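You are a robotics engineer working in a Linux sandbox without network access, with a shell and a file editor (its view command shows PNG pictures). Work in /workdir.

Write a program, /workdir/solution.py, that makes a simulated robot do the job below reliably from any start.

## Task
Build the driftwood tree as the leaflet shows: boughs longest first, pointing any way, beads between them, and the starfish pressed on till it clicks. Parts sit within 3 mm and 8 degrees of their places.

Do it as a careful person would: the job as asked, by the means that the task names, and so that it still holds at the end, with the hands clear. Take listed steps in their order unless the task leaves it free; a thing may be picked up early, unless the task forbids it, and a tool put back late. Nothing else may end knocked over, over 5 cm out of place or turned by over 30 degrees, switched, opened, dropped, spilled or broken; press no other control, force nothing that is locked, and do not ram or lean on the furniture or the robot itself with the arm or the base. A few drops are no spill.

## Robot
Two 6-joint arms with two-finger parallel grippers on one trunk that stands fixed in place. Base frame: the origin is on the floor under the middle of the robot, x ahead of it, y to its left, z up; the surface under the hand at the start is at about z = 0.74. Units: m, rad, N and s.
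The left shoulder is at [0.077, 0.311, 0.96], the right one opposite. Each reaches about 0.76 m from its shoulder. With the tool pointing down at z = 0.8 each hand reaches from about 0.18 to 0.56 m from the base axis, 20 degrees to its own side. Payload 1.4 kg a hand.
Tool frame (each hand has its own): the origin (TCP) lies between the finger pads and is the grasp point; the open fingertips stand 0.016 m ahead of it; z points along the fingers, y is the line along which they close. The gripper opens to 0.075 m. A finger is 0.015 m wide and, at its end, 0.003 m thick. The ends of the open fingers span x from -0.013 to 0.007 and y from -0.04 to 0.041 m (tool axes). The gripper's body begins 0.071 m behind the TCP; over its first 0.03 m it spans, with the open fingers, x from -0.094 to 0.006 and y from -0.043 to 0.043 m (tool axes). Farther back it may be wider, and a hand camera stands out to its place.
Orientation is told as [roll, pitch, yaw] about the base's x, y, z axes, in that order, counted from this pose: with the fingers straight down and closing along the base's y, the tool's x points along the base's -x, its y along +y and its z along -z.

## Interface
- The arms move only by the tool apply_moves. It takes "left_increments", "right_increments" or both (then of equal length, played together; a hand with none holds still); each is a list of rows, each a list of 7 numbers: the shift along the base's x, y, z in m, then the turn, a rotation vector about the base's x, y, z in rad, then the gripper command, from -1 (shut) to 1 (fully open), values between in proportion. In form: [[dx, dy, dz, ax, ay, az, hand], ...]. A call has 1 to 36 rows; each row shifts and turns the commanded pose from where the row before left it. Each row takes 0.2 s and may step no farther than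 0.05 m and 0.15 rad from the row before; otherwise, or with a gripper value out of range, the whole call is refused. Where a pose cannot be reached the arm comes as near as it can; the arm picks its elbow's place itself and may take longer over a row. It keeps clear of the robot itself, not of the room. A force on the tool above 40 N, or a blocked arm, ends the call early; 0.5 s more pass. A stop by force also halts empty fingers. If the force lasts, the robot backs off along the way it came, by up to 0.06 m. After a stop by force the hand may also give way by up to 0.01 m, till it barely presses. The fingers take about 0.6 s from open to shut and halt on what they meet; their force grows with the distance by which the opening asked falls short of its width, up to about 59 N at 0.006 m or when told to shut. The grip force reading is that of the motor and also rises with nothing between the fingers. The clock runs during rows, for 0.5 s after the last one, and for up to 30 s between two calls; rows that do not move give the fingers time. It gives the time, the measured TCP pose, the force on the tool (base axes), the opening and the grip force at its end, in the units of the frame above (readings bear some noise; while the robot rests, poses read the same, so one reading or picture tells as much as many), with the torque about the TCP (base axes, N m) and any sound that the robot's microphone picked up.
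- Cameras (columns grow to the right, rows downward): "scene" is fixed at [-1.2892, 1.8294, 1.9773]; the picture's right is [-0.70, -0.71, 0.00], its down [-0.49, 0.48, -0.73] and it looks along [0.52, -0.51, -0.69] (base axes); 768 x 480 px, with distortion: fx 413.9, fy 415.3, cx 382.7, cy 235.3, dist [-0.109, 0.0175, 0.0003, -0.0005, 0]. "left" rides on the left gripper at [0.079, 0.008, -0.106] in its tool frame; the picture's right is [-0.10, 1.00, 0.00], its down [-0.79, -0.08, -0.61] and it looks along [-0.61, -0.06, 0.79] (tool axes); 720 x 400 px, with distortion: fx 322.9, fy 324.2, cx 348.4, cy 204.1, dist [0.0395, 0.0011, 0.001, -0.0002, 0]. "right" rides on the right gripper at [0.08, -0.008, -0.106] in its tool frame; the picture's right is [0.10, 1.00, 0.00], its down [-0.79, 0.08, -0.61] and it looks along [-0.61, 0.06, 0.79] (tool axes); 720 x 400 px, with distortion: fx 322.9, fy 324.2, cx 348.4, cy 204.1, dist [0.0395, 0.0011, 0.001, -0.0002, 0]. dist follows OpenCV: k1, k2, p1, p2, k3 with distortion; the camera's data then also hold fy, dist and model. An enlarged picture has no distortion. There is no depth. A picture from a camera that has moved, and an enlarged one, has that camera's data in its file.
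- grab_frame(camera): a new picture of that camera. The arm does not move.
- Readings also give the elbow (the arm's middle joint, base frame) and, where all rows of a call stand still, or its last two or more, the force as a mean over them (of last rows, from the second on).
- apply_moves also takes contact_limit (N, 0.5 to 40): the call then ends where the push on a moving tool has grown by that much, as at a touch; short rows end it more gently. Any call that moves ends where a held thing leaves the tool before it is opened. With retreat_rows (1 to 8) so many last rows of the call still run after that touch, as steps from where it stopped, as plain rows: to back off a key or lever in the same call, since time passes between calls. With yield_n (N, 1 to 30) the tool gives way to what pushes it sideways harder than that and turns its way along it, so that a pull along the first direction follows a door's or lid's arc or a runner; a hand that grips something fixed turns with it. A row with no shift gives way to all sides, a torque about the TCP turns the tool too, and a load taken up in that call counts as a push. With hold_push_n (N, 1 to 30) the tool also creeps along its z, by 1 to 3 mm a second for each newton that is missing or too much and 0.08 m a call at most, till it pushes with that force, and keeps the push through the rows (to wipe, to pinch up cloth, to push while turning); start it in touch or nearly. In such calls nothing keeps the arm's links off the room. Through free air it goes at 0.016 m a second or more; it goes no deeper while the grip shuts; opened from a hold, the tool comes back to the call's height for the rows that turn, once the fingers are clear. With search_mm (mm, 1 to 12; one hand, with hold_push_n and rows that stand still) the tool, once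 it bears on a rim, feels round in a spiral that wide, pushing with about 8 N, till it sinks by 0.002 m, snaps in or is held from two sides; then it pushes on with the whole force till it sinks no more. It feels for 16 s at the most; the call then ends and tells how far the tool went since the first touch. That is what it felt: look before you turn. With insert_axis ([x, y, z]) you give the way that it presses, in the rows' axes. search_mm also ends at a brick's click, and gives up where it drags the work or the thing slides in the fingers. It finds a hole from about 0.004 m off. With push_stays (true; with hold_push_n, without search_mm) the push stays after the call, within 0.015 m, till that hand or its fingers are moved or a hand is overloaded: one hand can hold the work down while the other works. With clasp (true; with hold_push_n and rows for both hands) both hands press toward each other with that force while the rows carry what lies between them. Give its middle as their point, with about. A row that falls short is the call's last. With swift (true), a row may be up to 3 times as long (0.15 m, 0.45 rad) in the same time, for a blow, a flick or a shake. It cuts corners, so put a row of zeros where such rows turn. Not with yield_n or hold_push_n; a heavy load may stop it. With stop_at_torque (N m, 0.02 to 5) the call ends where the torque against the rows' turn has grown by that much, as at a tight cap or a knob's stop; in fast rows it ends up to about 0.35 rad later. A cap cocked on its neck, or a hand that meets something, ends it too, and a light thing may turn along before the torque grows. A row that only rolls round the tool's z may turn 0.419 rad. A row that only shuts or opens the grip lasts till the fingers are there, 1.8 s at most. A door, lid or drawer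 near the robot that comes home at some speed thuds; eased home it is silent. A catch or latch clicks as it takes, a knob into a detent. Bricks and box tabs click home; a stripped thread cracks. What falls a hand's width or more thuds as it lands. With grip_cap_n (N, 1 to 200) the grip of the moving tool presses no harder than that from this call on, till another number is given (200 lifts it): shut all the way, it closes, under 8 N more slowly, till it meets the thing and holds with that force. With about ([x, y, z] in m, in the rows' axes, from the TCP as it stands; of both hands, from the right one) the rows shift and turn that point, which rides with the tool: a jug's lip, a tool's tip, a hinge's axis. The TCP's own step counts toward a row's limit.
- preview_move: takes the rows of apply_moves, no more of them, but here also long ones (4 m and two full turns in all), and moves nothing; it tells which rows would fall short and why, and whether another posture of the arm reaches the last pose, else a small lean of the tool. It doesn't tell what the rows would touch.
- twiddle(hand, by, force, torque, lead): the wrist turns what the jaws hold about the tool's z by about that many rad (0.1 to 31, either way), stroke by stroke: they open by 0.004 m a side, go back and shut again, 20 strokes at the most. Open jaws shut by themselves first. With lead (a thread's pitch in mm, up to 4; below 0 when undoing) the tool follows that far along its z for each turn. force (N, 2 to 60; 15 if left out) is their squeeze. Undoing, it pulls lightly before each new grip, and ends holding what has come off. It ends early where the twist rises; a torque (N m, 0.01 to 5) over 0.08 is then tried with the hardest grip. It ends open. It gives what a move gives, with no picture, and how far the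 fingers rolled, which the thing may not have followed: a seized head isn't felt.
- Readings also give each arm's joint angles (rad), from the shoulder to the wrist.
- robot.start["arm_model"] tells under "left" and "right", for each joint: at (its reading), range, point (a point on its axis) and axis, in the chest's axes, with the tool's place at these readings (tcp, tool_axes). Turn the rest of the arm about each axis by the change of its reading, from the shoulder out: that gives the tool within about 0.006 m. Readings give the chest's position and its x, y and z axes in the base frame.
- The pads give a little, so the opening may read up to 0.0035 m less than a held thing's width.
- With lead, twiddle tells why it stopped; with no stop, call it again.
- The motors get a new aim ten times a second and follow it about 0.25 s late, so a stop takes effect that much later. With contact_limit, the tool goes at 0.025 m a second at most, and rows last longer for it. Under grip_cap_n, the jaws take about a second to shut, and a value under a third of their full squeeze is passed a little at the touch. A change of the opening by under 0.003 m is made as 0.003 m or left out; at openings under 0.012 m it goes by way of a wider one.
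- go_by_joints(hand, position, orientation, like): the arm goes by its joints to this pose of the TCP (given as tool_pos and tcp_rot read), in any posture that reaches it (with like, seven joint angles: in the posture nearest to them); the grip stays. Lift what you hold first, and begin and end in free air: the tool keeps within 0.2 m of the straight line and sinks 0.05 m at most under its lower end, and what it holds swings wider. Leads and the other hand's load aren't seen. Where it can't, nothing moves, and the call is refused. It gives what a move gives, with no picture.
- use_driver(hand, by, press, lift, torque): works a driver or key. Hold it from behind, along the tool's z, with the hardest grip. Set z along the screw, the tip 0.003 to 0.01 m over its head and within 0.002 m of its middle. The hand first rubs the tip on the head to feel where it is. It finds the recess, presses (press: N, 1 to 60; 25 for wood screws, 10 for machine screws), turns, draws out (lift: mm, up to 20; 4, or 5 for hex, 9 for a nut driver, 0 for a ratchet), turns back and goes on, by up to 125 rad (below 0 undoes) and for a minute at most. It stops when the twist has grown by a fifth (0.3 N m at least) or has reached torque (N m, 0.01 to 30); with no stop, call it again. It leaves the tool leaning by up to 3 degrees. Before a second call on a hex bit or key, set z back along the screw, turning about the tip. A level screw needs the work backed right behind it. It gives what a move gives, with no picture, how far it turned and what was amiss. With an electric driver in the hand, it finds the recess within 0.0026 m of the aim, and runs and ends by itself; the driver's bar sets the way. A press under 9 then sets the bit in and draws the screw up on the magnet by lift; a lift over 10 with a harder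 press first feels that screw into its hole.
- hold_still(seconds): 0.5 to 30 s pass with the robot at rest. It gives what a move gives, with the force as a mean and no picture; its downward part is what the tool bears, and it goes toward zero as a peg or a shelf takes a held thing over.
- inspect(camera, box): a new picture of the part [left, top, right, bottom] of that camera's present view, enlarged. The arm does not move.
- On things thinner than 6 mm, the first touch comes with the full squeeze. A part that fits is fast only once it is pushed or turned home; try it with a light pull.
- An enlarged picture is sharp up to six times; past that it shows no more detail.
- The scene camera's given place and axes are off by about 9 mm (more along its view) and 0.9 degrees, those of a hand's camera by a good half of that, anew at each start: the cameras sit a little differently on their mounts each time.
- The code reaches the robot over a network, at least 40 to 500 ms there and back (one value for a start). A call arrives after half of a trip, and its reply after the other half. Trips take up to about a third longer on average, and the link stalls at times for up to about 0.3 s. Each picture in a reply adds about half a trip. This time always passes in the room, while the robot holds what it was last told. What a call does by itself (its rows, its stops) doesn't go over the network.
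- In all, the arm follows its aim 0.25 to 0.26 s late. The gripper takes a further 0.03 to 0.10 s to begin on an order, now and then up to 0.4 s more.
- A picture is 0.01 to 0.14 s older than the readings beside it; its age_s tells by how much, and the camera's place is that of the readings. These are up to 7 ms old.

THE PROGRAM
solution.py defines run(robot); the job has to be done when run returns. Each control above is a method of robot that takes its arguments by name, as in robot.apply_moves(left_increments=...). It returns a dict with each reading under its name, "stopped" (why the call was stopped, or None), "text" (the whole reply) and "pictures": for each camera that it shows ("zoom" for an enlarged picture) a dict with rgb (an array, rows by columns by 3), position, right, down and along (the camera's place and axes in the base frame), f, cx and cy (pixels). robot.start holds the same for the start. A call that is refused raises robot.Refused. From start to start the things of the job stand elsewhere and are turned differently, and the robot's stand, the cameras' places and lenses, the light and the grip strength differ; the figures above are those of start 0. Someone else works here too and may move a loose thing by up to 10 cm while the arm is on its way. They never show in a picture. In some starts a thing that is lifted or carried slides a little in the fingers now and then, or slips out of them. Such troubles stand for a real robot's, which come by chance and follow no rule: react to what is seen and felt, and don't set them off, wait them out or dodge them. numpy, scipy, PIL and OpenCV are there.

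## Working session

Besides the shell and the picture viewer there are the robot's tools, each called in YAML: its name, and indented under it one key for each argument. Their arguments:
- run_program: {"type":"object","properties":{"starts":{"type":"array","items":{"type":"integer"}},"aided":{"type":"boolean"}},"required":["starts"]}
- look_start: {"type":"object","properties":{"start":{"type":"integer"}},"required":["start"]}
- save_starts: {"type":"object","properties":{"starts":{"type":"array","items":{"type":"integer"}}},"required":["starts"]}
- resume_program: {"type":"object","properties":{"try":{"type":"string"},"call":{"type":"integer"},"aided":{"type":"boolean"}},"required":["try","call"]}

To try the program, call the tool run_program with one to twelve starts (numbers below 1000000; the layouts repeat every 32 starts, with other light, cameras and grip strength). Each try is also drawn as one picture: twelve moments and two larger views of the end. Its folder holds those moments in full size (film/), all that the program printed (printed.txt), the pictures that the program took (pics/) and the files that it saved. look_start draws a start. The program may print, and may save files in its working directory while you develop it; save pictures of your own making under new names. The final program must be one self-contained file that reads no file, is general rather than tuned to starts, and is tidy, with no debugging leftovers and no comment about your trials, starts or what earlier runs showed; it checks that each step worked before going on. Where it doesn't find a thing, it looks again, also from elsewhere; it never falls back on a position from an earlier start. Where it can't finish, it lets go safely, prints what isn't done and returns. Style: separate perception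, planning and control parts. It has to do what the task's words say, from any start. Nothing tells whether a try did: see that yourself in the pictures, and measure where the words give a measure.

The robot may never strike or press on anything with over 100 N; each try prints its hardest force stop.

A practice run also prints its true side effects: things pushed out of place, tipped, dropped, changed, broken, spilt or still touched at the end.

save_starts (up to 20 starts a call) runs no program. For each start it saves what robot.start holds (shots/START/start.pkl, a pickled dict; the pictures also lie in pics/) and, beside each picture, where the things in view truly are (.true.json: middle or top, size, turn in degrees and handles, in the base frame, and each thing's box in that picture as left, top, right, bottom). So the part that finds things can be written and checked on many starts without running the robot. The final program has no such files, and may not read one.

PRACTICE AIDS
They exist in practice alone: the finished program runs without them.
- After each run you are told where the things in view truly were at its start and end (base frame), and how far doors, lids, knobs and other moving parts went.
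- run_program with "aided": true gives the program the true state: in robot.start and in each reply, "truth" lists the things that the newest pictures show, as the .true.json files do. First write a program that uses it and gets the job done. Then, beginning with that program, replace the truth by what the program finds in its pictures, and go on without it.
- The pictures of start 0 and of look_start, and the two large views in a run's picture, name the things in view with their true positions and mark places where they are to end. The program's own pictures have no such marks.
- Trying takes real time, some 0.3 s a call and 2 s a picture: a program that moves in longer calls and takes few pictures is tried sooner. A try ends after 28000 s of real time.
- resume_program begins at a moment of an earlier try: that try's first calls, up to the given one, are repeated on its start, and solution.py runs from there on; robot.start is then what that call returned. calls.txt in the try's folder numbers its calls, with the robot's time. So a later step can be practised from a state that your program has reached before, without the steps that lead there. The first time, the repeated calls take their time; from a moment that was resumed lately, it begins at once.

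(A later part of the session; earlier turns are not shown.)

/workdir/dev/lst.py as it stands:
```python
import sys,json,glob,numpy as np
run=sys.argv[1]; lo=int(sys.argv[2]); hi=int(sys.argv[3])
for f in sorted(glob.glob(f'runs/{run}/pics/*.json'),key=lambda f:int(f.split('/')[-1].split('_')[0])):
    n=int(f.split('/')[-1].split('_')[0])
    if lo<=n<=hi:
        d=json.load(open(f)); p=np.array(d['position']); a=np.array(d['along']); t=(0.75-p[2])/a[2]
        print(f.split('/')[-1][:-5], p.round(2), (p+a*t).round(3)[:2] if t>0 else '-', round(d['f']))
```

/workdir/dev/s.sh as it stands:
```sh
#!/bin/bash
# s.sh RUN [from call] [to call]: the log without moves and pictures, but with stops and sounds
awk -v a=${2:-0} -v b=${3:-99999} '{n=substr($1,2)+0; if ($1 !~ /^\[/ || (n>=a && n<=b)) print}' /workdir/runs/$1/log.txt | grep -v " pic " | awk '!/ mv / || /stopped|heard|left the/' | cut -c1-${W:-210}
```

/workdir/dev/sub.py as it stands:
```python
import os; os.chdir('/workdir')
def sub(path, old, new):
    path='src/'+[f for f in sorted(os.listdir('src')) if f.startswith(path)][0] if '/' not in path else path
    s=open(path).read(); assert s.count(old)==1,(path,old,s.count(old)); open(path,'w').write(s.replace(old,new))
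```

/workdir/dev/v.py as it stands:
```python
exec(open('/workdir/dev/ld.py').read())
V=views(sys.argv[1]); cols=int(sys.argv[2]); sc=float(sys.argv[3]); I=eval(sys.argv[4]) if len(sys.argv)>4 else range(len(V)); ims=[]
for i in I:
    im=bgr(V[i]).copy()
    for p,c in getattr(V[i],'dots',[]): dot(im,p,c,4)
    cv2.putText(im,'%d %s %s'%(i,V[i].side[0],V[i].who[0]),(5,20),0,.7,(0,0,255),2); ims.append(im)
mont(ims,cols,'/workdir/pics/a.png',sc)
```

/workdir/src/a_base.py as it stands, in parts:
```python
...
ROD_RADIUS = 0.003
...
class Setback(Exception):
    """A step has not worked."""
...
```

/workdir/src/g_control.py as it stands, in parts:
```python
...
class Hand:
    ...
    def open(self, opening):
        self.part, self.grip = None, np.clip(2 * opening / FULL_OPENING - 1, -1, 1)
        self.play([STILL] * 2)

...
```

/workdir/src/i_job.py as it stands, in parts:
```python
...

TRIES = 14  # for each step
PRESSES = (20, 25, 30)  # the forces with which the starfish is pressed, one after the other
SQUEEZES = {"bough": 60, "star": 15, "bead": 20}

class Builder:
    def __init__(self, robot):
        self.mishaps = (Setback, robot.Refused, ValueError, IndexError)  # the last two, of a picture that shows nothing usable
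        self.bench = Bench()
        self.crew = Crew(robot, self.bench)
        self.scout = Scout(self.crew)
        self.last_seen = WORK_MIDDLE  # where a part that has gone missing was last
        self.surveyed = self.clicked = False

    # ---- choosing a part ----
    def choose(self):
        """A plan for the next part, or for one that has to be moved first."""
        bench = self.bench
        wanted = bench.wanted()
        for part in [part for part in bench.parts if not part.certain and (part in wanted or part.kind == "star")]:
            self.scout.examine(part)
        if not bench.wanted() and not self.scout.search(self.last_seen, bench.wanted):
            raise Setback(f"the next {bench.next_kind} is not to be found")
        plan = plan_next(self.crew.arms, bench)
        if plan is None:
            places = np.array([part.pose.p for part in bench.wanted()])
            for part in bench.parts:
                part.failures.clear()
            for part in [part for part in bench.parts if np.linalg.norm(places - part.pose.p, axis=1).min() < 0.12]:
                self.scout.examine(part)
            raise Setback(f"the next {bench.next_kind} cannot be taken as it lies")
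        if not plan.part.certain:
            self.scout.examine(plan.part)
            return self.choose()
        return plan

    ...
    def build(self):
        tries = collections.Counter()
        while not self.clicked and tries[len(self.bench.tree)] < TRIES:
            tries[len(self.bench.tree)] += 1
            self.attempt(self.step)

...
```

run_program:
  starts: [26,58,31,63]
  aided: true

```text
start 26: the program ran to its end; ended at 1951 s after 652 calls; force stops 0; side effects: none; picture: runs/061_start26/film.png
truly, at the start (base frame, m): driftwood bough middle [0.518, -0.248, 0.755], turned 5.0 degrees; teal glass bead middle [0.525, 0.278, 0.754], turned -81.0 degrees; driftwood bough middle [0.504, 0.45, 0.755], turned 7.0 degrees; teal glass bead middle [0.44, -0.195, 0.754], turned -87.0 degrees; driftwood bough middle [0.548, 0.34, 0.755], turned 10.0 degrees; teal glass bead middle [0.424, 0.38, 0.754], turned -81.0 degrees; driftwood bough middle [0.548, -0.131, 0.755], turned 5.0 degrees; green glass bead middle [0.427, -0.137, 0.754], turned -87.0 degrees; driftwood bough middle [0.56, -0.188, 0.755], turned 1.0 degrees; green glass bead middle [0.429, 0.322, 0.754], turned -81.0 degrees; driftwood bough middle [0.567, 0.401, 0.755], turned 10.0 degrees; white glass bead middle [0.478, 0.388, 0.754], turned -81.0 degrees; driftwood bough middle [0.571, -0.072, 0.755], turned 5.0 degrees; white glass bead middle [0.461, 0.268, 0.754], turned -81.0 degrees; driftwood bough middle [0.601, 0.289, 0.755], turned 7.0 degrees; starfish topper middle [0.459, -0.08, 0.783], turned -87.0 degrees
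truly, at the end (base frame, m): driftwood bough middle [0.508, 0.095, 0.777], turned 45.0 degrees; teal glass bead middle [0.508, 0.094, 0.816], turned -101.0 degrees; driftwood bough middle [0.508, 0.094, 0.803], turned -24.0 degrees; teal glass bead middle [0.508, 0.094, 0.841], turned -58.0 degrees; driftwood bough middle [0.508, 0.095, 0.829], turned -26.0 degrees; teal glass bead middle [0.508, 0.095, 0.79], turned -120.0 degrees; driftwood bough middle [0.508, 0.095, 0.854], turned -28.0 degrees; green glass bead middle [0.508, 0.094, 0.867], turned -61.0 degrees; driftwood bough middle [0.508, 0.096, 0.88], turned 41.0 degrees; green glass bead middle [0.508, 0.095, 0.893], turned -103.0 degrees; driftwood bough middle [0.508, 0.094, 0.906], turned -25.0 degrees; white glass bead middle [0.508, 0.095, 0.945], turned -119.0 degrees; driftwood bough middle [0.508, 0.095, 0.932], turned -21.0 degrees; driftwood bough middle [0.508, 0.094, 0.958], turned -23.0 degrees; starfish topper middle [0.507, 0.095, 1.003], turned -19.0 degrees; left driftwood board middle [0.517, 0.363, 0.744], turned -81.0 degrees
With 7 parts on the rod: the green is not where it was.
The tree is built, and the starfish has clicked home.

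start 58: the program ran to its end; ended at 1689 s after 576 calls; force stops 0; side effects: none; picture: runs/061_start58/film.png
truly, at the start (base frame, m): driftwood bough middle [0.518, -0.248, 0.755], turned 5.0 degrees; teal glass bead middle [0.525, 0.278, 0.754], turned -81.0 degrees; driftwood bough middle [0.504, 0.45, 0.755], turned 7.0 degrees; teal glass bead middle [0.44, -0.195, 0.754], turned -87.0 degrees; driftwood bough middle [0.548, 0.34, 0.755], turned 10.0 degrees; teal glass bead middle [0.424, 0.38, 0.754], turned -81.0 degrees; driftwood bough middle [0.548, -0.131, 0.755], turned 5.0 degrees; green glass bead middle [0.427, -0.137, 0.754], turned -87.0 degrees; driftwood bough middle [0.56, -0.188, 0.755], turned 1.0 degrees; green glass bead middle [0.429, 0.322, 0.754], turned -81.0 degrees; driftwood bough middle [0.567, 0.401, 0.755], turned 10.0 degrees; white glass bead middle [0.478, 0.388, 0.754], turned -81.0 degrees; driftwood bough middle [0.571, -0.072, 0.755], turned 5.0 degrees; white glass bead middle [0.461, 0.268, 0.754], turned -81.0 degrees; driftwood bough middle [0.601, 0.289, 0.755], turned 7.0 degrees; starfish topper middle [0.459, -0.08, 0.783], turned -87.0 degrees
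truly, at the end (base frame, m): driftwood bough middle [0.508, 0.096, 0.777], turned 45.0 degrees; teal glass bead middle [0.509, 0.095, 0.816], turned -102.0 degrees; driftwood bough middle [0.508, 0.094, 0.803], turned -23.0 degrees; teal glass bead middle [0.509, 0.095, 0.841], turned -58.0 degrees; driftwood bough middle [0.508, 0.094, 0.829], turned -26.0 degrees; teal glass bead middle [0.509, 0.095, 0.79], turned -118.0 degrees; driftwood bough middle [0.509, 0.095, 0.854], turned 39.0 degrees; driftwood bough middle [0.508, 0.096, 0.88], turned 42.0 degrees; green glass bead middle [0.508, 0.095, 0.867], turned -109.0 degrees; driftwood bough middle [0.508, 0.094, 0.906], turned -24.0 degrees; white glass bead middle [0.508, 0.095, 0.945], turned -118.0 degrees; driftwood bough middle [0.508, 0.095, 0.932], turned -21.0 degrees; white glass bead middle [0.508, 0.095, 0.919], turned -99.0 degrees; driftwood bough middle [0.508, 0.095, 0.958], turned -23.0 degrees; starfish topper middle [0.508, 0.095, 1.003], turned -21.0 degrees; left driftwood board middle [0.517, 0.364, 0.744], turned -81.0 degrees
The tree is built, and the starfish has clicked home.

start 31: the program ran to its end; ended at 7325 s after 2371 calls; force stops 0; side effects: none; picture: runs/061_start31/film.png
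truly, at the start (base frame, m): driftwood bough middle [0.473, -0.137, 0.755], turned -1.0 degrees; teal glass bead middle [0.428, 0.366, 0.754], turned -96.0 degrees; driftwood bough middle [0.451, 0.538, 0.755], turned -8.0 degrees; teal glass bead middle [0.401, -0.076, 0.754], turned -93.0 degrees; driftwood bough middle [0.466, 0.421, 0.755], turned -5.0 degrees; teal glass bead middle [0.355, 0.49, 0.754], turned -96.0 degrees; driftwood bough middle [0.515, -0.024, 0.755], turned -1.0 degrees; green glass bead middle [0.394, -0.018, 0.754], turned -93.0 degrees; driftwood bough middle [0.521, -0.082, 0.755], turned -5.0 degrees; green glass bead middle [0.345, 0.433, 0.754], turned -96.0 degrees; driftwood bough middle [0.499, 0.475, 0.755], turned -5.0 degrees; white glass bead middle [0.41, 0.485, 0.754], turned -96.0 degrees; driftwood bough middle [0.544, 0.033, 0.755], turned -1.0 degrees; white glass bead middle [0.363, 0.373, 0.754], turned -96.0 degrees; driftwood bough middle [0.504, 0.358, 0.755], turned -8.0 degrees; starfish topper middle [0.467, 0.064, 0.756], turned 108.0 degrees
truly, at the end (base frame, m): driftwood bough middle [0.459, 0.196, 0.777], turned -13.0 degrees; teal glass bead middle [0.459, 0.195, 0.842], turned -127.0 degrees; driftwood bough middle [0.458, 0.195, 0.803], turned -14.0 degrees; teal glass bead middle [0.458, 0.195, 0.79], turned -60.0 degrees; driftwood bough middle [0.459, 0.195, 0.829], turned -16.0 degrees; teal glass bead middle [0.459, 0.195, 0.816], turned -129.0 degrees; driftwood bough middle [0.515, -0.024, 0.755], turned -1.0 degrees; green glass bead middle [0.394, -0.018, 0.754], turned -93.0 degrees; driftwood bough middle [0.521, -0.082, 0.755], turned -5.0 degrees; green glass bead middle [0.345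, 0.433, 0.754], turned -96.0 degrees; driftwood bough middle [0.5, 0.475, 0.755], turned -5.0 degrees; white glass bead middle [0.41, 0.484, 0.754], turned -96.0 degrees; driftwood bough middle [0.544, 0.033, 0.755], turned -1.0 degrees; white glass bead middle [0.363, 0.372, 0.754], turned -96.0 degrees; driftwood bough middle [0.505, 0.358, 0.755], turned -8.0 degrees; starfish topper middle [0.467, 0.064, 0.756], turned 108.0 degrees
With 5 parts on the rod: the next teal is not to be found.
With 5 parts on the rod: the next teal is not to be found.
With 5 parts on the rod: the next teal is not to be found.
With 5 parts on the rod: the next teal is not to be found.
With 5 parts on the rod: the next teal is not to be found.
With 5 parts on the rod: the next teal is not to be found.
With 5 parts on the rod: the next teal is not to be found.
With 5 parts on the rod: the next teal is not to be found.
With 5 parts on the rod: the next teal is not to be found.
With 5 parts on the rod: the next teal is not to be found.
With 5 parts on the rod: the next teal is not to be found.
With 5 parts on the rod: the next teal is not to be found.
With 5 parts on the rod: the next teal is not to be found.
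Not done: teal, bough, green, bough, green, bough, white, bough, white, bough, star, pressing the starfish home.

start 63: the program ran to its end; ended at 1709 s after 628 calls; force stops 0; side effects: none; picture: runs/061_start63/film.png
truly, at the start (base frame, m): driftwood bough middle [0.473, -0.137, 0.755], turned -1.0 degrees; teal glass bead middle [0.428, 0.366, 0.754], turned -96.0 degrees; driftwood bough middle [0.451, 0.538, 0.755], turned -8.0 degrees; teal glass bead middle [0.401, -0.076, 0.754], turned -93.0 degrees; driftwood bough middle [0.466, 0.421, 0.755], turned -5.0 degrees; teal glass bead middle [0.355, 0.49, 0.754], turned -96.0 degrees; driftwood bough middle [0.515, -0.024, 0.755], turned -1.0 degrees; green glass bead middle [0.394, -0.018, 0.754], turned -93.0 degrees; driftwood bough middle [0.521, -0.082, 0.755], turned -5.0 degrees; green glass bead middle [0.345, 0.433, 0.754], turned -96.0 degrees; driftwood bough middle [0.499, 0.475, 0.755], turned -5.0 degrees; white glass bead middle [0.41, 0.485, 0.754], turned -96.0 degrees; driftwood bough middle [0.544, 0.033, 0.755], turned -1.0 degrees; white glass bead middle [0.363, 0.373, 0.754], turned -96.0 degrees; driftwood bough middle [0.504, 0.358, 0.755], turned -8.0 degrees; starfish topper middle [0.467, 0.064, 0.756], turned 108.0 degrees
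truly, at the end (base frame, m): driftwood bough middle [0.459, 0.195, 0.777], turned -13.0 degrees; teal glass bead middle [0.459, 0.195, 0.79], turned -125.0 degrees; driftwood bough middle [0.458, 0.195, 0.803], turned -14.0 degrees; teal glass bead middle [0.458, 0.196, 0.816], turned 143.0 degrees; driftwood bough middle [0.459, 0.195, 0.829], turned -15.0 degrees; teal glass bead middle [0.458, 0.194, 0.841], turned -127.0 degrees; driftwood bough middle [0.458, 0.194, 0.854], turned -17.0 degrees; green glass bead middle [0.458, 0.195, 0.893], turned -65.0 degrees; driftwood bough middle [0.458, 0.195, 0.88], turned -13.0 degrees; green glass bead middle [0.458, 0.195, 0.867], turned -132.0 degrees; driftwood bough middle [0.458, 0.195, 0.906], turned -14.0 degrees; white glass bead middle [0.458, 0.194, 0.945], turned -136.0 degrees; driftwood bough middle [0.458, 0.195, 0.932], turned -11.0 degrees; white glass bead middle [0.458, 0.194, 0.919], turned -127.0 degrees; driftwood bough middle [0.458, 0.195, 0.958], turned -22.0 degrees; starfish topper middle [0.458, 0.194, 1.003], turned 91.0 degrees
With 5 parts on the rod: the fingers have no good grip on the teal.
The tree is built, and the starfish has clicked home.
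```

```bash
cd /workdir; cp -r src dev/src_061; dev/s.sh 061_start31 | grep -n "plan 5" ; dev/s.sh 061_start31 66 330 | grep -v "score\|gauge\|offset" | cut -c1-220 | tail -42; grep -n "class RodSight" -A62 src/*.py | cut -d- -f3-
```

```text
139:[223] plan 5 teal 0.030 [0.4325 0.3634 0.76  ] left True [-0.0058 -0.001   0.0062]
[128] stack 2 -3.8
[128]    truth ('bead', [0.457, 0.195, 0.79], -60.0, 0)
[128] plan 2 bough 0.181 [0.4562 0.5354 0.762 ] left True [-0.0478  0.      0.0042]
[146]    truth ('bough', [0.458, 0.196, 1.007], -14.0, 1)
[151]    truth ('bough', [0.459, 0.193, 1.008], -14.0, 2)
[152] lower [-0.1248  0.6412 -0.1319]
[154] lower [-0.1388  0.0089  1.8835]
[155] lower [-0.2455 -0.0248 -1.0962]
[156] lower [-0.091  -0.1578  1.3616]
[157] lower [-0.2895  0.0282 -0.6942]
[158] lower [-0.3171  0.514  -1.2098]
[162] stack 3 -2.4
[162]    truth ('bough', [0.459, 0.195, 0.803], -14.0, 0)
[162] plan 3 teal 0.030 [0.3604 0.4876 0.76  ] left True [-0.005  -0.0031  0.0062]
[179]    truth ('bead', [0.456, 0.196, 1.008], -136.0, 0)
[184]    truth ('bead', [0.457, 0.195, 1.003], -136.0, 0)
[185] lower [ 0.9471 -0.1092  3.5249]
[187] lower [ 1.2228  0.0191 -0.177 ]
[188] lower [0.7767 0.2049 0.7487]
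[192] stack 4 -3.2
[192]    truth ('bead', [0.458, 0.195, 0.816], -129.0, 0)
[192] plan 4 bough 0.162 [0.4706 0.4176 0.762 ] left True [-0.0478  0.      0.0042]
[208]    truth ('bough', [0.459, 0.194, 1.008], -16.0, 2)
[213]    truth ('bough', [0.458, 0.195, 1.002], -16.0, 2)
[214] lower [-0.2772 -0.1292  1.803 ]
[216] lower [-0.7675  0.2272  2.1267]
[217] lower [ 0.3259 -0.2018 -0.8947]
[218] lower [ 0.1748  0.179  -0.4524]
[219] lower [-0.2247  0.0904  0.0527]
[223] stack 5 -2.8
[223]    truth ('bough', [0.459, 0.195, 0.829], -16.0, 0)
[223] plan 5 teal 0.030 [0.4325 0.3634 0.76  ] left True [-0.0058 -0.001   0.0062]
[240]    truth ('bead', [0.457, 0.194, 0.998], -127.0, 2)
[241] lower [0.1926 1.315  1.9588]
[243] lower [0.0562 0.1379 1.2672]
[244] lower [ 0.2226 -0.9456  0.4597]
[248] stack 6 -6.0
[248]    truth ('bead', [0.459, 0.195, 0.842], -127.0, 0)
[250] stack 6 -2.0
[250]    truth ('bead', [0.459, 0.195, 0.842], -127.0, 0)
[253] stack 6 -6.0
[253]    truth ('bead', [0.459, 0.195, 0.842], -127.0, 0)
src/b_views.py:226:class RodSight:
    """The rod's two edges as one view shows them between two heights, sought within `reach` of `guess`."""

    STEP = 0.0002

    def __init__(self, view, guess, low, high, reach):
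        self.view, self.high = view, high
        self.sight = unit((guess - view.camera.p) * [1, 1, 0])
        self.right = np.cross(self.sight, UP)
        self.top = np.array([guess[0], guess[1], high])
        sheet = Sheet(view, self.top - UP * (high - low) / 2, -UP, self.right, ((high - low) / 2, reach + 0.008), self.STEP)
        edges, seen = self._edges(sheet, 0.001)[::5], sheet.well_seen(0.0006)[::5]
        drops = (sheet.u[::5] - sheet.u[0]) / self.STEP
        leans = np.arange(-4, 5) * 0.3 * DEG
        scores = []
        for lean in leans:
            columns = np.clip(np.arange(len(sheet.v)) + np.round(lean * drops).astype(int)[:, None], 0, len(sheet.v) - 1)
            weights = np.take_along_axis(seen, columns, 1)
            profile = (np.take_along_axis(edges, columns, 1) * weights).sum(0) / (weights.sum(0) + 4)
            scores.append(self._paired(profile) * (1 - 0.1 * (lean / leans[-1]) ** 2))
        scores = np.where(abs(sheet.v) <= reach, scores, 0)
        row, column = np.unravel_index(scores.argmax(), scores.shape)
        self.offsets, self.scores = sheet.v, scores.max(0)
        self.score, self.lean = scores[row, column], leans[row]
        self.offset = sheet.v[column] + self.STEP * (peak_offset(scores[row, column - 1:column + 2]) if self.score > 0 else 0)

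    @staticmethod
    def _edges(sheet, smoothing):
        slope = np.gradient(cv2.GaussianBlur(sheet.tones, (0, 0), sigmaX=0.8, sigmaY=smoothing / sheet.step), axis=1)
        colour = slope[..., 0] - slope[..., 2]
        strength = np.hypot(slope.mean(2), 1.5 * colour)
        return strength / (strength + 0.04)

    def _paired(self, edges):
        """How strong the weaker of two edges a rod's width apart is, less what lies outside them."""
        inner, outer = round(ROD_RADIUS / self.STEP), round((ROD_RADIUS + 0.0014) / self.STEP)
        sides = [np.roll(edges, sense * inner, -1) - 0.6 * np.roll(edges, sense * outer, -1) for sense in (1, -1)]
        return 0.6 * np.minimum(*sides) + 0.2 * sum(sides)

    @property
    def found(self):
        return self.score > 0.2

    def point(self, height):
        """Where the rod's axis seems to be at this height."""
        return self.top + self.right * (self.offset + self.lean * (self.high - height)) + UP * (height - self.high)

    def foot(self, low):
        """The height down to which the rod is bare, sought above `low`."""
        half = (self.high - low) / 2
        sheet = Sheet(self.view, self.point(low + half), unit(self.right * self.lean - UP), self.right, (half, 0.006), self.STEP)
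        paired = self._paired(self._edges(sheet, 0.0006))[:, sheet.middle[1] - 1:sheet.middle[1] + 2].max(1)
        return self.high - self.STEP * np.cumsum(paired - 0.4 * self.score).argmax()


def bough_heading(views, hole):
    """Roughly the way that a bough's edges and grain run near its hole."""
    total = 0j
    for view in views:
        sheet = Sheet.flat(view, hole, (0.035, 0.035), 0.001)
        along, across = np.gradient(blurred(sheet.tones.mean(2), 1.2))
        radius = np.hypot(*np.meshgrid(sheet.u, sheet.v))
        total += np.sum((along + 1j * across)[sheet.well_seen(0.003) & (radius > 0.007) & (radius < 0.03)] ** 2)
```

```bash
cd /workdir; grep "^\[2\(4[6-9]\|5[0-3]\)\]  pic" runs/061_start31/log.txt; cat runs/0{45,48,53,55,57,61}*/log.txt | grep -A1 "\] stack" | grep -v "^--" | paste - - | awk '{print $4}' | sort -n | awk '{b=int($1+100.0)-100; h[b]++} END{for(k in h) print k,h[k]}' | sort -n | tr '\n' ';'; echo; cat runs/0{45,48,53,55,57,61}*/log.txt | grep -A1 "\] stack" | grep -v "^--" | paste - - | awk '$4<-4.5' | cut -c1-150; I=$(grep "^\[2\(4[6-9]\|5[0-3]\)\]  pic" runs/061_start31/log.txt | awk '{printf "%s,",$3}'); python dev/v.py 061_start31 3 0.7 "[$I]"
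```

```text
[248]  pic 71 l look_at/stack_reaches/let_go
[250]  pic 72 l look_at/stack_reaches/let_go
[253]  pic 73 r look_at/stack_reaches/let_go
-8 1;-7 1;-6 5;-5 14;-4 139;-3 257;-2 74;-1 14;2 3;5 1;
[120] stack 2 -7.0	[120]    truth ('bead', [0.509, -0.005, 0.79], -80.0, 0)
[186] stack 4 -4.8	[186]    truth ('bead', [0.508, 0.145, 0.816], -117.0, 0)
[302] stack 8 -4.6	[302]    truth ('bead', [0.508, 0.145, 0.868], -132.0, 0)
[502] stack 14 -5.0	[502]    truth ('bead', [0.508, 0.145, 0.945], -131.0, 0)
[553] stack 15 -5.2	[553]    truth ('bough', [0.509, 0.145, 0.958], 161.0, 0)
[129] stack 2 -6.0	[129]    truth ('bead', [0.508, -0.005, 0.79], -75.0, 0)
[132] stack 2 -5.4	[132]    truth ('bead', [0.508, 0.046, 0.79], -53.0, 0)
[130] stack 2 -8.0	[130]    truth ('bead', [0.457, 0.045, 0.79], -61.0, 0)
[425] stack 12 -4.6	[425]    truth ('bead', [0.458, 0.045, 0.919], -112.0, 0)
[501] stack 14 -4.6	[501]    truth ('bead', [0.507, 0.145, 0.945], -132.0, 0)
[508] stack 15 -5.0	[508]    truth ('bough', [0.457, 0.095, 0.958], -28.0, 0)
[248] stack 6 -6.0	[248]    truth ('bead', [0.459, 0.195, 0.842], -127.0, 0)
[253] stack 6 -6.0	[253]    truth ('bead', [0.459, 0.195, 0.842], -127.0, 0)
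```

View /workdir/pics/a.png

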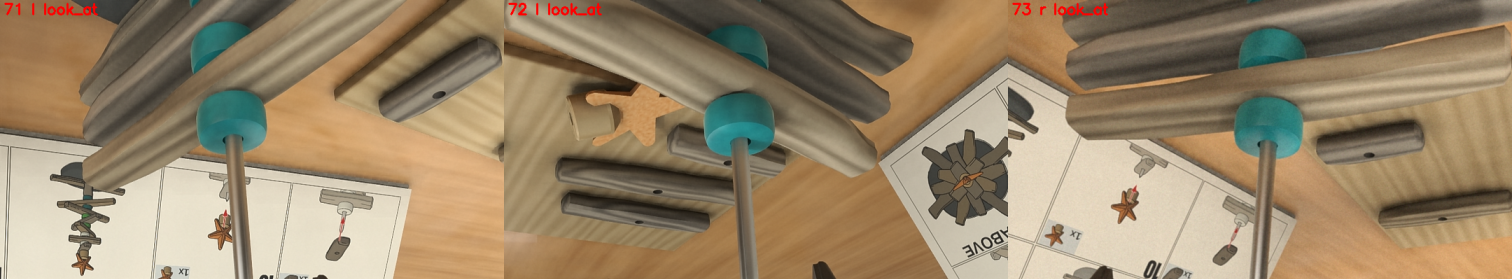

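```bash
cd /workdir; python - <<'E'
exec(open('/workdir/dev/sub.py').read())
sub('b_vi','''        """The height down to which the rod is bare, sought above `low`."""''','''        """The height down to which the rod is bare, sought above `low`. From above, its edges show a little way into a hole."""''')
sub('b_vi','''        return self.high - self.STEP * np.cumsum(paired - 0.4 * self.score).argmax()''','''        return self.high - self.STEP * np.cumsum(paired - 0.4 * self.score).argmax() + ROD_RADIUS''')
sub('i_','''TRIES = 14  # for each step
''','''TRIES = 14  # for each step
SEARCHES = 3  # of the whole table that may be in vain
''')
sub('i_','''        self.surveyed = self.clicked = False
''','''        self.vain_searches = 0
        self.surveyed = self.clicked = False
''')
sub('i_','''            raise Setback(f"the next {bench.next_kind} is not to be found")''','''            self.vain_searches += 1
            raise Setback(f"the next {bench.next_kind} is not to be found")''')
sub('i_','''tries[len(self.bench.tree)] < TRIES:''','''tries[len(self.bench.tree)] < TRIES and self.vain_searches < SEARCHES:''')
E
grep -n "\.foot(" src/*.py; dev/s.sh 061_start63 | grep -n "plan\|SETBACK\|hint" | cut -c1-170 | tail -22; N=$(grep "SETBACK" runs/061_start63/log.txt | head -1 | tr -d '[' | cut -d']' -f1); awk -v a=$((N-12)) -v b=$((N+2)) '{n=substr($1,2)+0; if (n>=a&&n<=b) print}' runs/061_start63/log.txt | cut -c1-220; python dev/lst.py 058_start31 540 760 | awk '{printf "%s | ", $0; if (NR%3==0) print ""}'
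```

```text
src/h_scout.py:195:                top = sight.foot(expected - 0.028)
28:[72]   hint 0.25 [0.4484 0.0666 0.781 ] True fit 0.47 [0.4522 0.064  0.7844] [0. 0. 1.]
29:[100] plan 0 bough 0.200 [ 0.4802 -0.1384  0.762 ] left True [-0.0478  0.      0.0042]
46:[129] plan 1 teal 0.030 [0.433 0.365 0.76 ] left True [-0.0058 -0.001   0.0062]
61:[155] plan 2 bough 0.181 [0.4558 0.5373 0.762 ] left True [-0.0478  0.      0.0042]
78:[186] plan 3 teal 0.030 [ 0.4083 -0.0764  0.76  ] left True [-0.004   0.0043  0.0062]
108:[222] plan 4 bough 0.162 [0.4705 0.4201 0.762 ] left True [-0.0478  0.      0.0042]
124:[248] plan 5 teal 0.030 [0.3607 0.4887 0.76  ] left True [-0.0049 -0.0031  0.0062]
125:[260] SETBACK the fingers have no good grip on the teal
126:[271] plan 5 teal 0.030 [0.4315 0.4259 0.76  ] left True [-0.0055 -0.0019  0.0062]
140:[296] plan 6 bough 0.143 [ 0.5217 -0.023   0.762 ] left True [-0.0478  0.      0.0042]
171:[331] plan 7 green 0.030 [0.3504 0.432  0.76  ] left True [-0.0053 -0.0024  0.0062]
193:[360] plan 8 bough 0.124 [ 0.5285 -0.0807  0.762 ] left True [-0.01    0.      0.0038]
208:[388] plan 9 green 0.030 [ 0.4009 -0.0175  0.76  ] left True [-0.0043  0.004   0.0062]
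230:[416] plan 10 bough 0.105 [0.5043 0.4745 0.762 ] left True [-0.0088  0.      0.0042]
252:[446] plan 11 white 0.030 [0.3684 0.3721 0.76  ] left True [-0.0057 -0.0013  0.0062]
274:[477] plan 12 bough 0.086 [0.5504 0.0342 0.762 ] left True [-0.0088  0.      0.0042]
287:[501] plan 13 white 0.030 [0.4147 0.4841 0.76  ] left True [-0.0052 -0.0027  0.0062]
300:[525] plan 14 bough 0.067 [0.5094 0.3581 0.762 ] left True [-0.0088  0.      0.0042]
313:[549] plan 15 star 0.030 [0.4755 0.0655 0.7558] left False [ 0.0067  0.     -0.029 ]
316:[572]   hint 0.39 [0.2723 0.1299 0.754 ] False fit 0.28 [0.2753 0.1267 0.7493] [ 0.97 -0.03 -0.22]
317:[579]   hint 0.35 [0.2743 0.1259 0.754 ] False fit 0.50 [0.2749 0.1269 0.7476] [ 0.98 -0.05 -0.2 ]
318:[579] plan 15 star 0.030 [0.2749 0.1269 0.7476] left True [ 0.007  0.    -0.028]
[248]  pic 76 l look_at/stack_reaches/let_go
[248] stack 5 -1.8
[248]    truth ('bough', [0.459, 0.195, 0.829], -15.0, 0)
[248] plan 5 teal 0.030 [0.3607 0.4887 0.76  ] left True [-0.0049 -0.0031  0.0062]
[249]  mv l 2 _send/open/take/carry_out d [0. 0. 0.] p [0.4099, 0.1543, 0.9141] F [-0.5, 0.3, 0.7] w 0.0437 0.0
[250]  mv l 29 _send/_travel/reach d [-57.8 325.6 -80.4] p [0.3534, 0.4793, 0.833] F [-0.3, -1.6, -0.2] w 0.0437 0.1
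[251]  pic 77 l look_at/look_down_on/look_before_taking
[252]  mv l 13 _send/_travel/reach d [-16.4   3.3  -7.3] p [0.3364, 0.4827, 0.8246] F [-0.3, 0.6, 0.4] w 0.0437 0.0
[253]  pic 78 l take/carry_out/step
[254]  mv l 11 _send/arrive d [ 13.5   8.1 -36.8] p [0.3482, 0.4889, 0.7892] F [0.4, -0.1, 0.7] w 0.0437 0.0
[255]  mv l 4 _send/arrive d [ 1.4  2.  -0. ] p [0.3501, 0.491, 0.7895] F [-0.7, -0.9, 0.1] w 0.0437 0.1
[256]  mv l 9 _send/arrive d [ -0.5   0.1 -24. ] p [0.3516, 0.4924, 0.7667] F [0.1, -0.4, 1.2] w 0.0437 0.1
[257]  mv l 4 _send/arrive d [-2.  -1.4 -1.2] p [0.3514, 0.4926, 0.7662] F [1.0, -0.6, 0.8] w 0.0437 0.0
[258]  mv l 4 _send/arrive d [-1.8 -1.6 -0. ] p [0.3511, 0.4926, 0.7662] F [0.2, 1.0, -0.3] w 0.0437 0.0
[259]  mv l 2 _send/close_on/take/carry_out d [0. 0. 0.] p [0.3487, 0.4923, 0.7661] F [-0.5, -0.5, 0.7] w 0.0002 0.0
[260]  mv l 2 _send/open/take/carry_out d [0. 0. 0.] p [0.3496, 0.4917, 0.7662] F [1.0, -0.3, -0.2] w 0.0442 0.0
[260] SETBACK the fingers have no good grip on the teal
[261]  mv l 14 _send/free_hands d [ 0.  -0.3 60.2] p [0.3459, 0.4886, 0.8223] F [1.2, -0.8, -0.9] w 0.0442 0.0
[262]  mv l 12 _send/_travel/reach d [ 5.7 -7.9 11.4] p [0.3523, 0.4811, 0.8356] F [-0.6, -0.8, 0.4] w 0.0442 0.1
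550_zoom [0.28 0.02 0.88] - 1452 | 552_zoom [ 0.52 -0.02  0.89] - 1206 | 559_zoom [0.29 0.09 1.07] [1.842 0.909] 878 | 
562_zoom [0.4  0.38 0.94] [0.603 0.32 ] 652 | 564_zoom [0.36 0.4  0.86] [0.722 0.306] 790 | 573_zoom [ 0.52 -0.02  0.89] - 1153 | 
576_zoom [0.28 0.02 0.88] - 1361 | 583_zoom [0.29 0.09 1.08] [1.948 0.964] 873 | 586_zoom [0.36 0.02 0.93] [0.574 0.077] 676 | 
588_zoom [0.36 0.04 0.93] [0.483 0.054] 804 | 602_zoom [0.16 0.32 0.92] [0.354 0.341] 697 | 604_zoom [0.13 0.39 0.89] [0.372 0.284] 712 | 
607_zoom [0.15 0.24 0.88] [0.385 0.412] 705 | 612_zoom [0.3  0.14 0.87] [0.227 0.572] 962 | 614_zoom [0.36 0.12 0.87] [0.132 0.601] 999 | 
618_zoom [0.36 0.12 0.99] [ 0.552 -0.004] 465 | 620_zoom [0.35 0.11 0.98] [ 0.53  -0.019] 454 | 622_zoom [0.42 0.09 0.98] [ 0.759 -0.02 ] 462 | 
624_zoom [0.25 0.25 1.  ] [0.609 0.173] 507 | 626_zoom [0.23 0.25 0.94] [0.556 0.143] 767 | 628_zoom [0.28 0.33 0.89] [0.523 0.06 ] 767 | 
630_zoom [0.23 0.15 0.89] [0.64  0.233] 916 | 633_zoom [0.31 0.03 0.97] [0.477 0.328] 819 | 635_zoom [0.26 0.11 0.89] [0.554 0.287] 772 | 
638_zoom [0.38 0.01 0.87] [0.444 0.437] 1005 | 640_zoom [ 0.41 -0.08  0.95] [0.501 0.174] 466 | 643_zoom [0.22 0.13 0.98] [ 0.363 -0.04 ] 460 | 
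646_zoom [ 0.39 -0.1   0.95] [0.492 0.16 ] 467 | 648_zoom [ 0.36 -0.18  0.98] [ 0.522 -0.067] 460 | 650_zoom [ 0.5  -0.12  0.91] [0.69  0.199] 463 | 
652_zoom [0.46 0.36 1.05] [0.694 0.102] 584 | 654_zoom [ 0.4  -0.02  0.94] [0.476 0.408] 503 | 656_zoom [0.27 0.32 0.98] [0.658 0.215] 962 | 
658_zoom [0.32 0.38 0.87] [0.672 0.13 ] 810 | 661_zoom [0.24 0.14 0.91] [0.891 0.427] 1372 | 665_zoom [0.28 0.1  0.9 ] [0.714 0.473] 1231 | 
667_zoom [0.26 0.11 0.88] [0.775 0.498] 1334 | 670_zoom [0.43 0.01 0.84] [0.816 2.089] 1306 | 673_zoom [0.19 0.25 0.99] [0.4   0.172] 443 | 
675_zoom [0.28 0.04 0.93] [0.638 0.058] 338 | 678_zoom [ 0.28 -0.12  0.95] [0.314 0.158] 390 | 680_zoom [0.23 0.26 0.96] [0.595 0.175] 781 | 
682_zoom [0.27 0.35 0.91] [0.561 0.067] 767 | 684_zoom [0.23 0.16 0.91] [0.668 0.29 ] 873 | 687_zoom [0.31 0.04 0.96] [0.5   0.418] 897 | 
689_zoom [0.25 0.13 0.89] [0.651 0.379] 815 | 691_zoom [0.38 0.01 0.9 ] [0.432 0.514] 1175 | 694_zoom [0.25 0.28 0.99] [0.544 0.147] 717 | 
696_zoom [0.28 0.33 0.9 ] [0.553 0.055] 745 | 698_zoom [0.22 0.16 0.91] [0.676 0.279] 884 | 702_zoom [0.29 0.07 0.95] [0.523 0.385] 781 | 
704_zoom [0.24 0.12 0.9 ] [0.658 0.379] 815 | 706_zoom [ 0.41 -0.    0.9 ] [0.38 0.54] 1140 | 709_zoom [0.36 0.12 0.99] [ 0.554 -0.005] 465 | 
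711_zoom [0.35 0.11 0.98] [ 0.531 -0.018] 452 | 713_zoom [0.42 0.09 0.98] [ 0.761 -0.022] 460 | 715_zoom [0.25 0.26 1.  ] [0.607 0.174] 512 | 
717_zoom [ 0.41 -0.09  0.95] [0.504 0.169] 470 | 720_zoom [0.21 0.13 0.98] [ 0.37 -0.04] 460 | 723_zoom [ 0.39 -0.1   0.95] [0.49  0.155] 473 | 
725_zoom [ 0.36 -0.17  0.98] [ 0.524 -0.063] 457 | 727_zoom [ 0.5  -0.12  0.92] [0.691 0.198] 471 | 729_zoom [0.46 0.36 1.05] [0.694 0.104] 581 | 
731_zoom [ 0.4  -0.02  0.94] [0.474 0.407] 500 | 733_zoom [0.28 0.34 0.97] [0.606 0.177] 814 | 735_zoom [0.3  0.38 0.88] [0.678 0.087] 815 | 
739_zoom [0.24 0.15 0.9 ] [0.888 0.411] 1232 | 741_zoom [0.23 0.25 0.95] [0.563 0.148] 758 | 743_zoom [0.27 0.34 0.91] [0.547 0.036] 795 | 
745_zoom [0.22 0.15 0.9 ] [0.653 0.247] 921 | 748_zoom [0.31 0.03 0.98] [0.475 0.349] 824 | 750_zoom [0.25 0.12 0.9 ] [0.568 0.302] 762 | 
752_zoom [ 0.4  -0.02  0.9 ] [0.388 0.519] 1146 | 755_zoom [0.36 0.12 0.99] [ 0.555 -0.003] 463 | 757_zoom [0.35 0.11 0.98] [ 0.532 -0.02 ] 455 | 
759_zoom [0.42 0.09 0.98] [ 0.758 -0.019] 462 | 
```

```bash
cd /workdir; ls; ls src dev | head -150; wc -l src/*.py
```

```text
__pycache__
dev
pics
runs
shots
solution.py
src
start0
dev:
D.pkl
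build.sh
cal1.pkl
cal1.py
cal2.py
cals.pkl
cands.pkl
dry.py
dry.sh
e1.py
e10.py
e11.py
e12.py
e13.py
e14.py
e15.py
e16.py
e17.py
e18.py
e19.py
e2.py
e20.py
e21.py
e22.py
e23.py
e24.py
e25.py
e3.py
e30.py
e4.py
e5.py
e6.py
e7.py
e8.py
e9.py
fake.py
gauge.pkl
gtcal.pkl
gtcal.py
h.py
kin.py
lay.pkl
ld.py
log.py
lst.py
lying.pkl
m.sh
map.pkl
marks22.pkl
marks22b.pkl
mont.py
moved.py
p1.py
pnp0.py
rows.pkl
s.sh
sees.py
sol_030.py
sol_031.py
sol_036.py
sol_037.py
sol_043.py
sol_045.py
sol_048.py
sol_053.py
sol_final_a.py
sol_final_b.py
src_037
src_061
src_final_b
starfit.pkl
sub.py
t1.py
t10.py
t11.py
t12.py
t13.py
t14.py
t15.py
t16.py
t17.py
t18.py
t19.py
t2.py
t20.py
t21.py
t22.py
t23.py
t24.py
t25.py
t26.py
t27.py
t28.py
t29.py
t3.py
t30.py
t31.py
t32.py
t33.py
t34.py
t35.py
t36.py
t37.py
t38.py
t39.py
t4.py
t40.py
t41.py
t42.py
t43.py
t44.py
t45.py
t46.py
t47.py
t48.py
t49.py
t5.py
t50.py
t51.py
t52.py
t53.py
t54.py
t55.py
t56.py
t57.py
t58.py
t59.py
t6.py
t60.py
t61.py
t62.py
t63.py
t64.py
t65.py
t66.py
t67.py
t7.py
t8.py
t9.py
t_ik.py
tilt.pkl
v.py

src:
a_base.py
b_vheld.py
b_views.py
b_wstar.py
c_calib.py
   284 src/a_base.py
    72 src/b_vheld.py
   318 src/b_views.py
   228 src/b_wstar.py
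   112 src/c_calib.py
   177 src/d_bench.py
   146 src/e_plan.py
   265 src/f_moves.py
   222 src/g_control.py
   250 src/h_scout.py
   264 src/i_job.py
  2338 total
```

```bash
cd /workdir; diff -r dev/src_061 src; cat dev/build.sh; cat dev/dry.sh
```

```text
diff -r dev/src_061/b_views.py src/b_views.py
274c274
<         """The height down to which the rod is bare, sought above `low`."""
---
>         """The height down to which the rod is bare, sought above `low`. From above, its edges show a little way into a hole."""
278c278
<         return self.high - self.STEP * np.cumsum(paired - 0.4 * self.score).argmax()
---
>         return self.high - self.STEP * np.cumsum(paired - 0.4 * self.score).argmax() + ROD_RADIUS
diff -r dev/src_061/i_job.py src/i_job.py
7a8
> SEARCHES = 3  # of the whole table that may be in vain
18a20
>         self.vain_searches = 0
29a32
>             self.vain_searches += 1
244c247
<         while not self.clicked and tries[len(self.bench.tree)] < TRIES:
---
>         while not self.clicked and tries[len(self.bench.tree)] < TRIES and self.vain_searches < SEARCHES:
#!/bin/bash
# build.sh [dev files...]: src + dev files -> solution.py; without dev files the lines marked DEV are left out
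cd /workdir
if [ $# -eq 0 ]; then cat src/*.py | grep -v '# DEV$' > solution.py; else cat src/*.py "$@" > solution.py; fi
python3 -m py_compile solution.py && wc -l solution.py
#!/bin/bash
# dry.sh from to
cd /workdir; export OMP_NUM_THREADS=1
python3 dev/dry.py "range($1,$2,2)" > /tmp/a.txt 2>&1 &  python3 dev/dry.py "range($1+1,$2,2)" > /tmp/b.txt 2>&1; wait; cat /tmp/a.txt /tmp/b.txt | sort -n | cut -c1-${W:-170}
```

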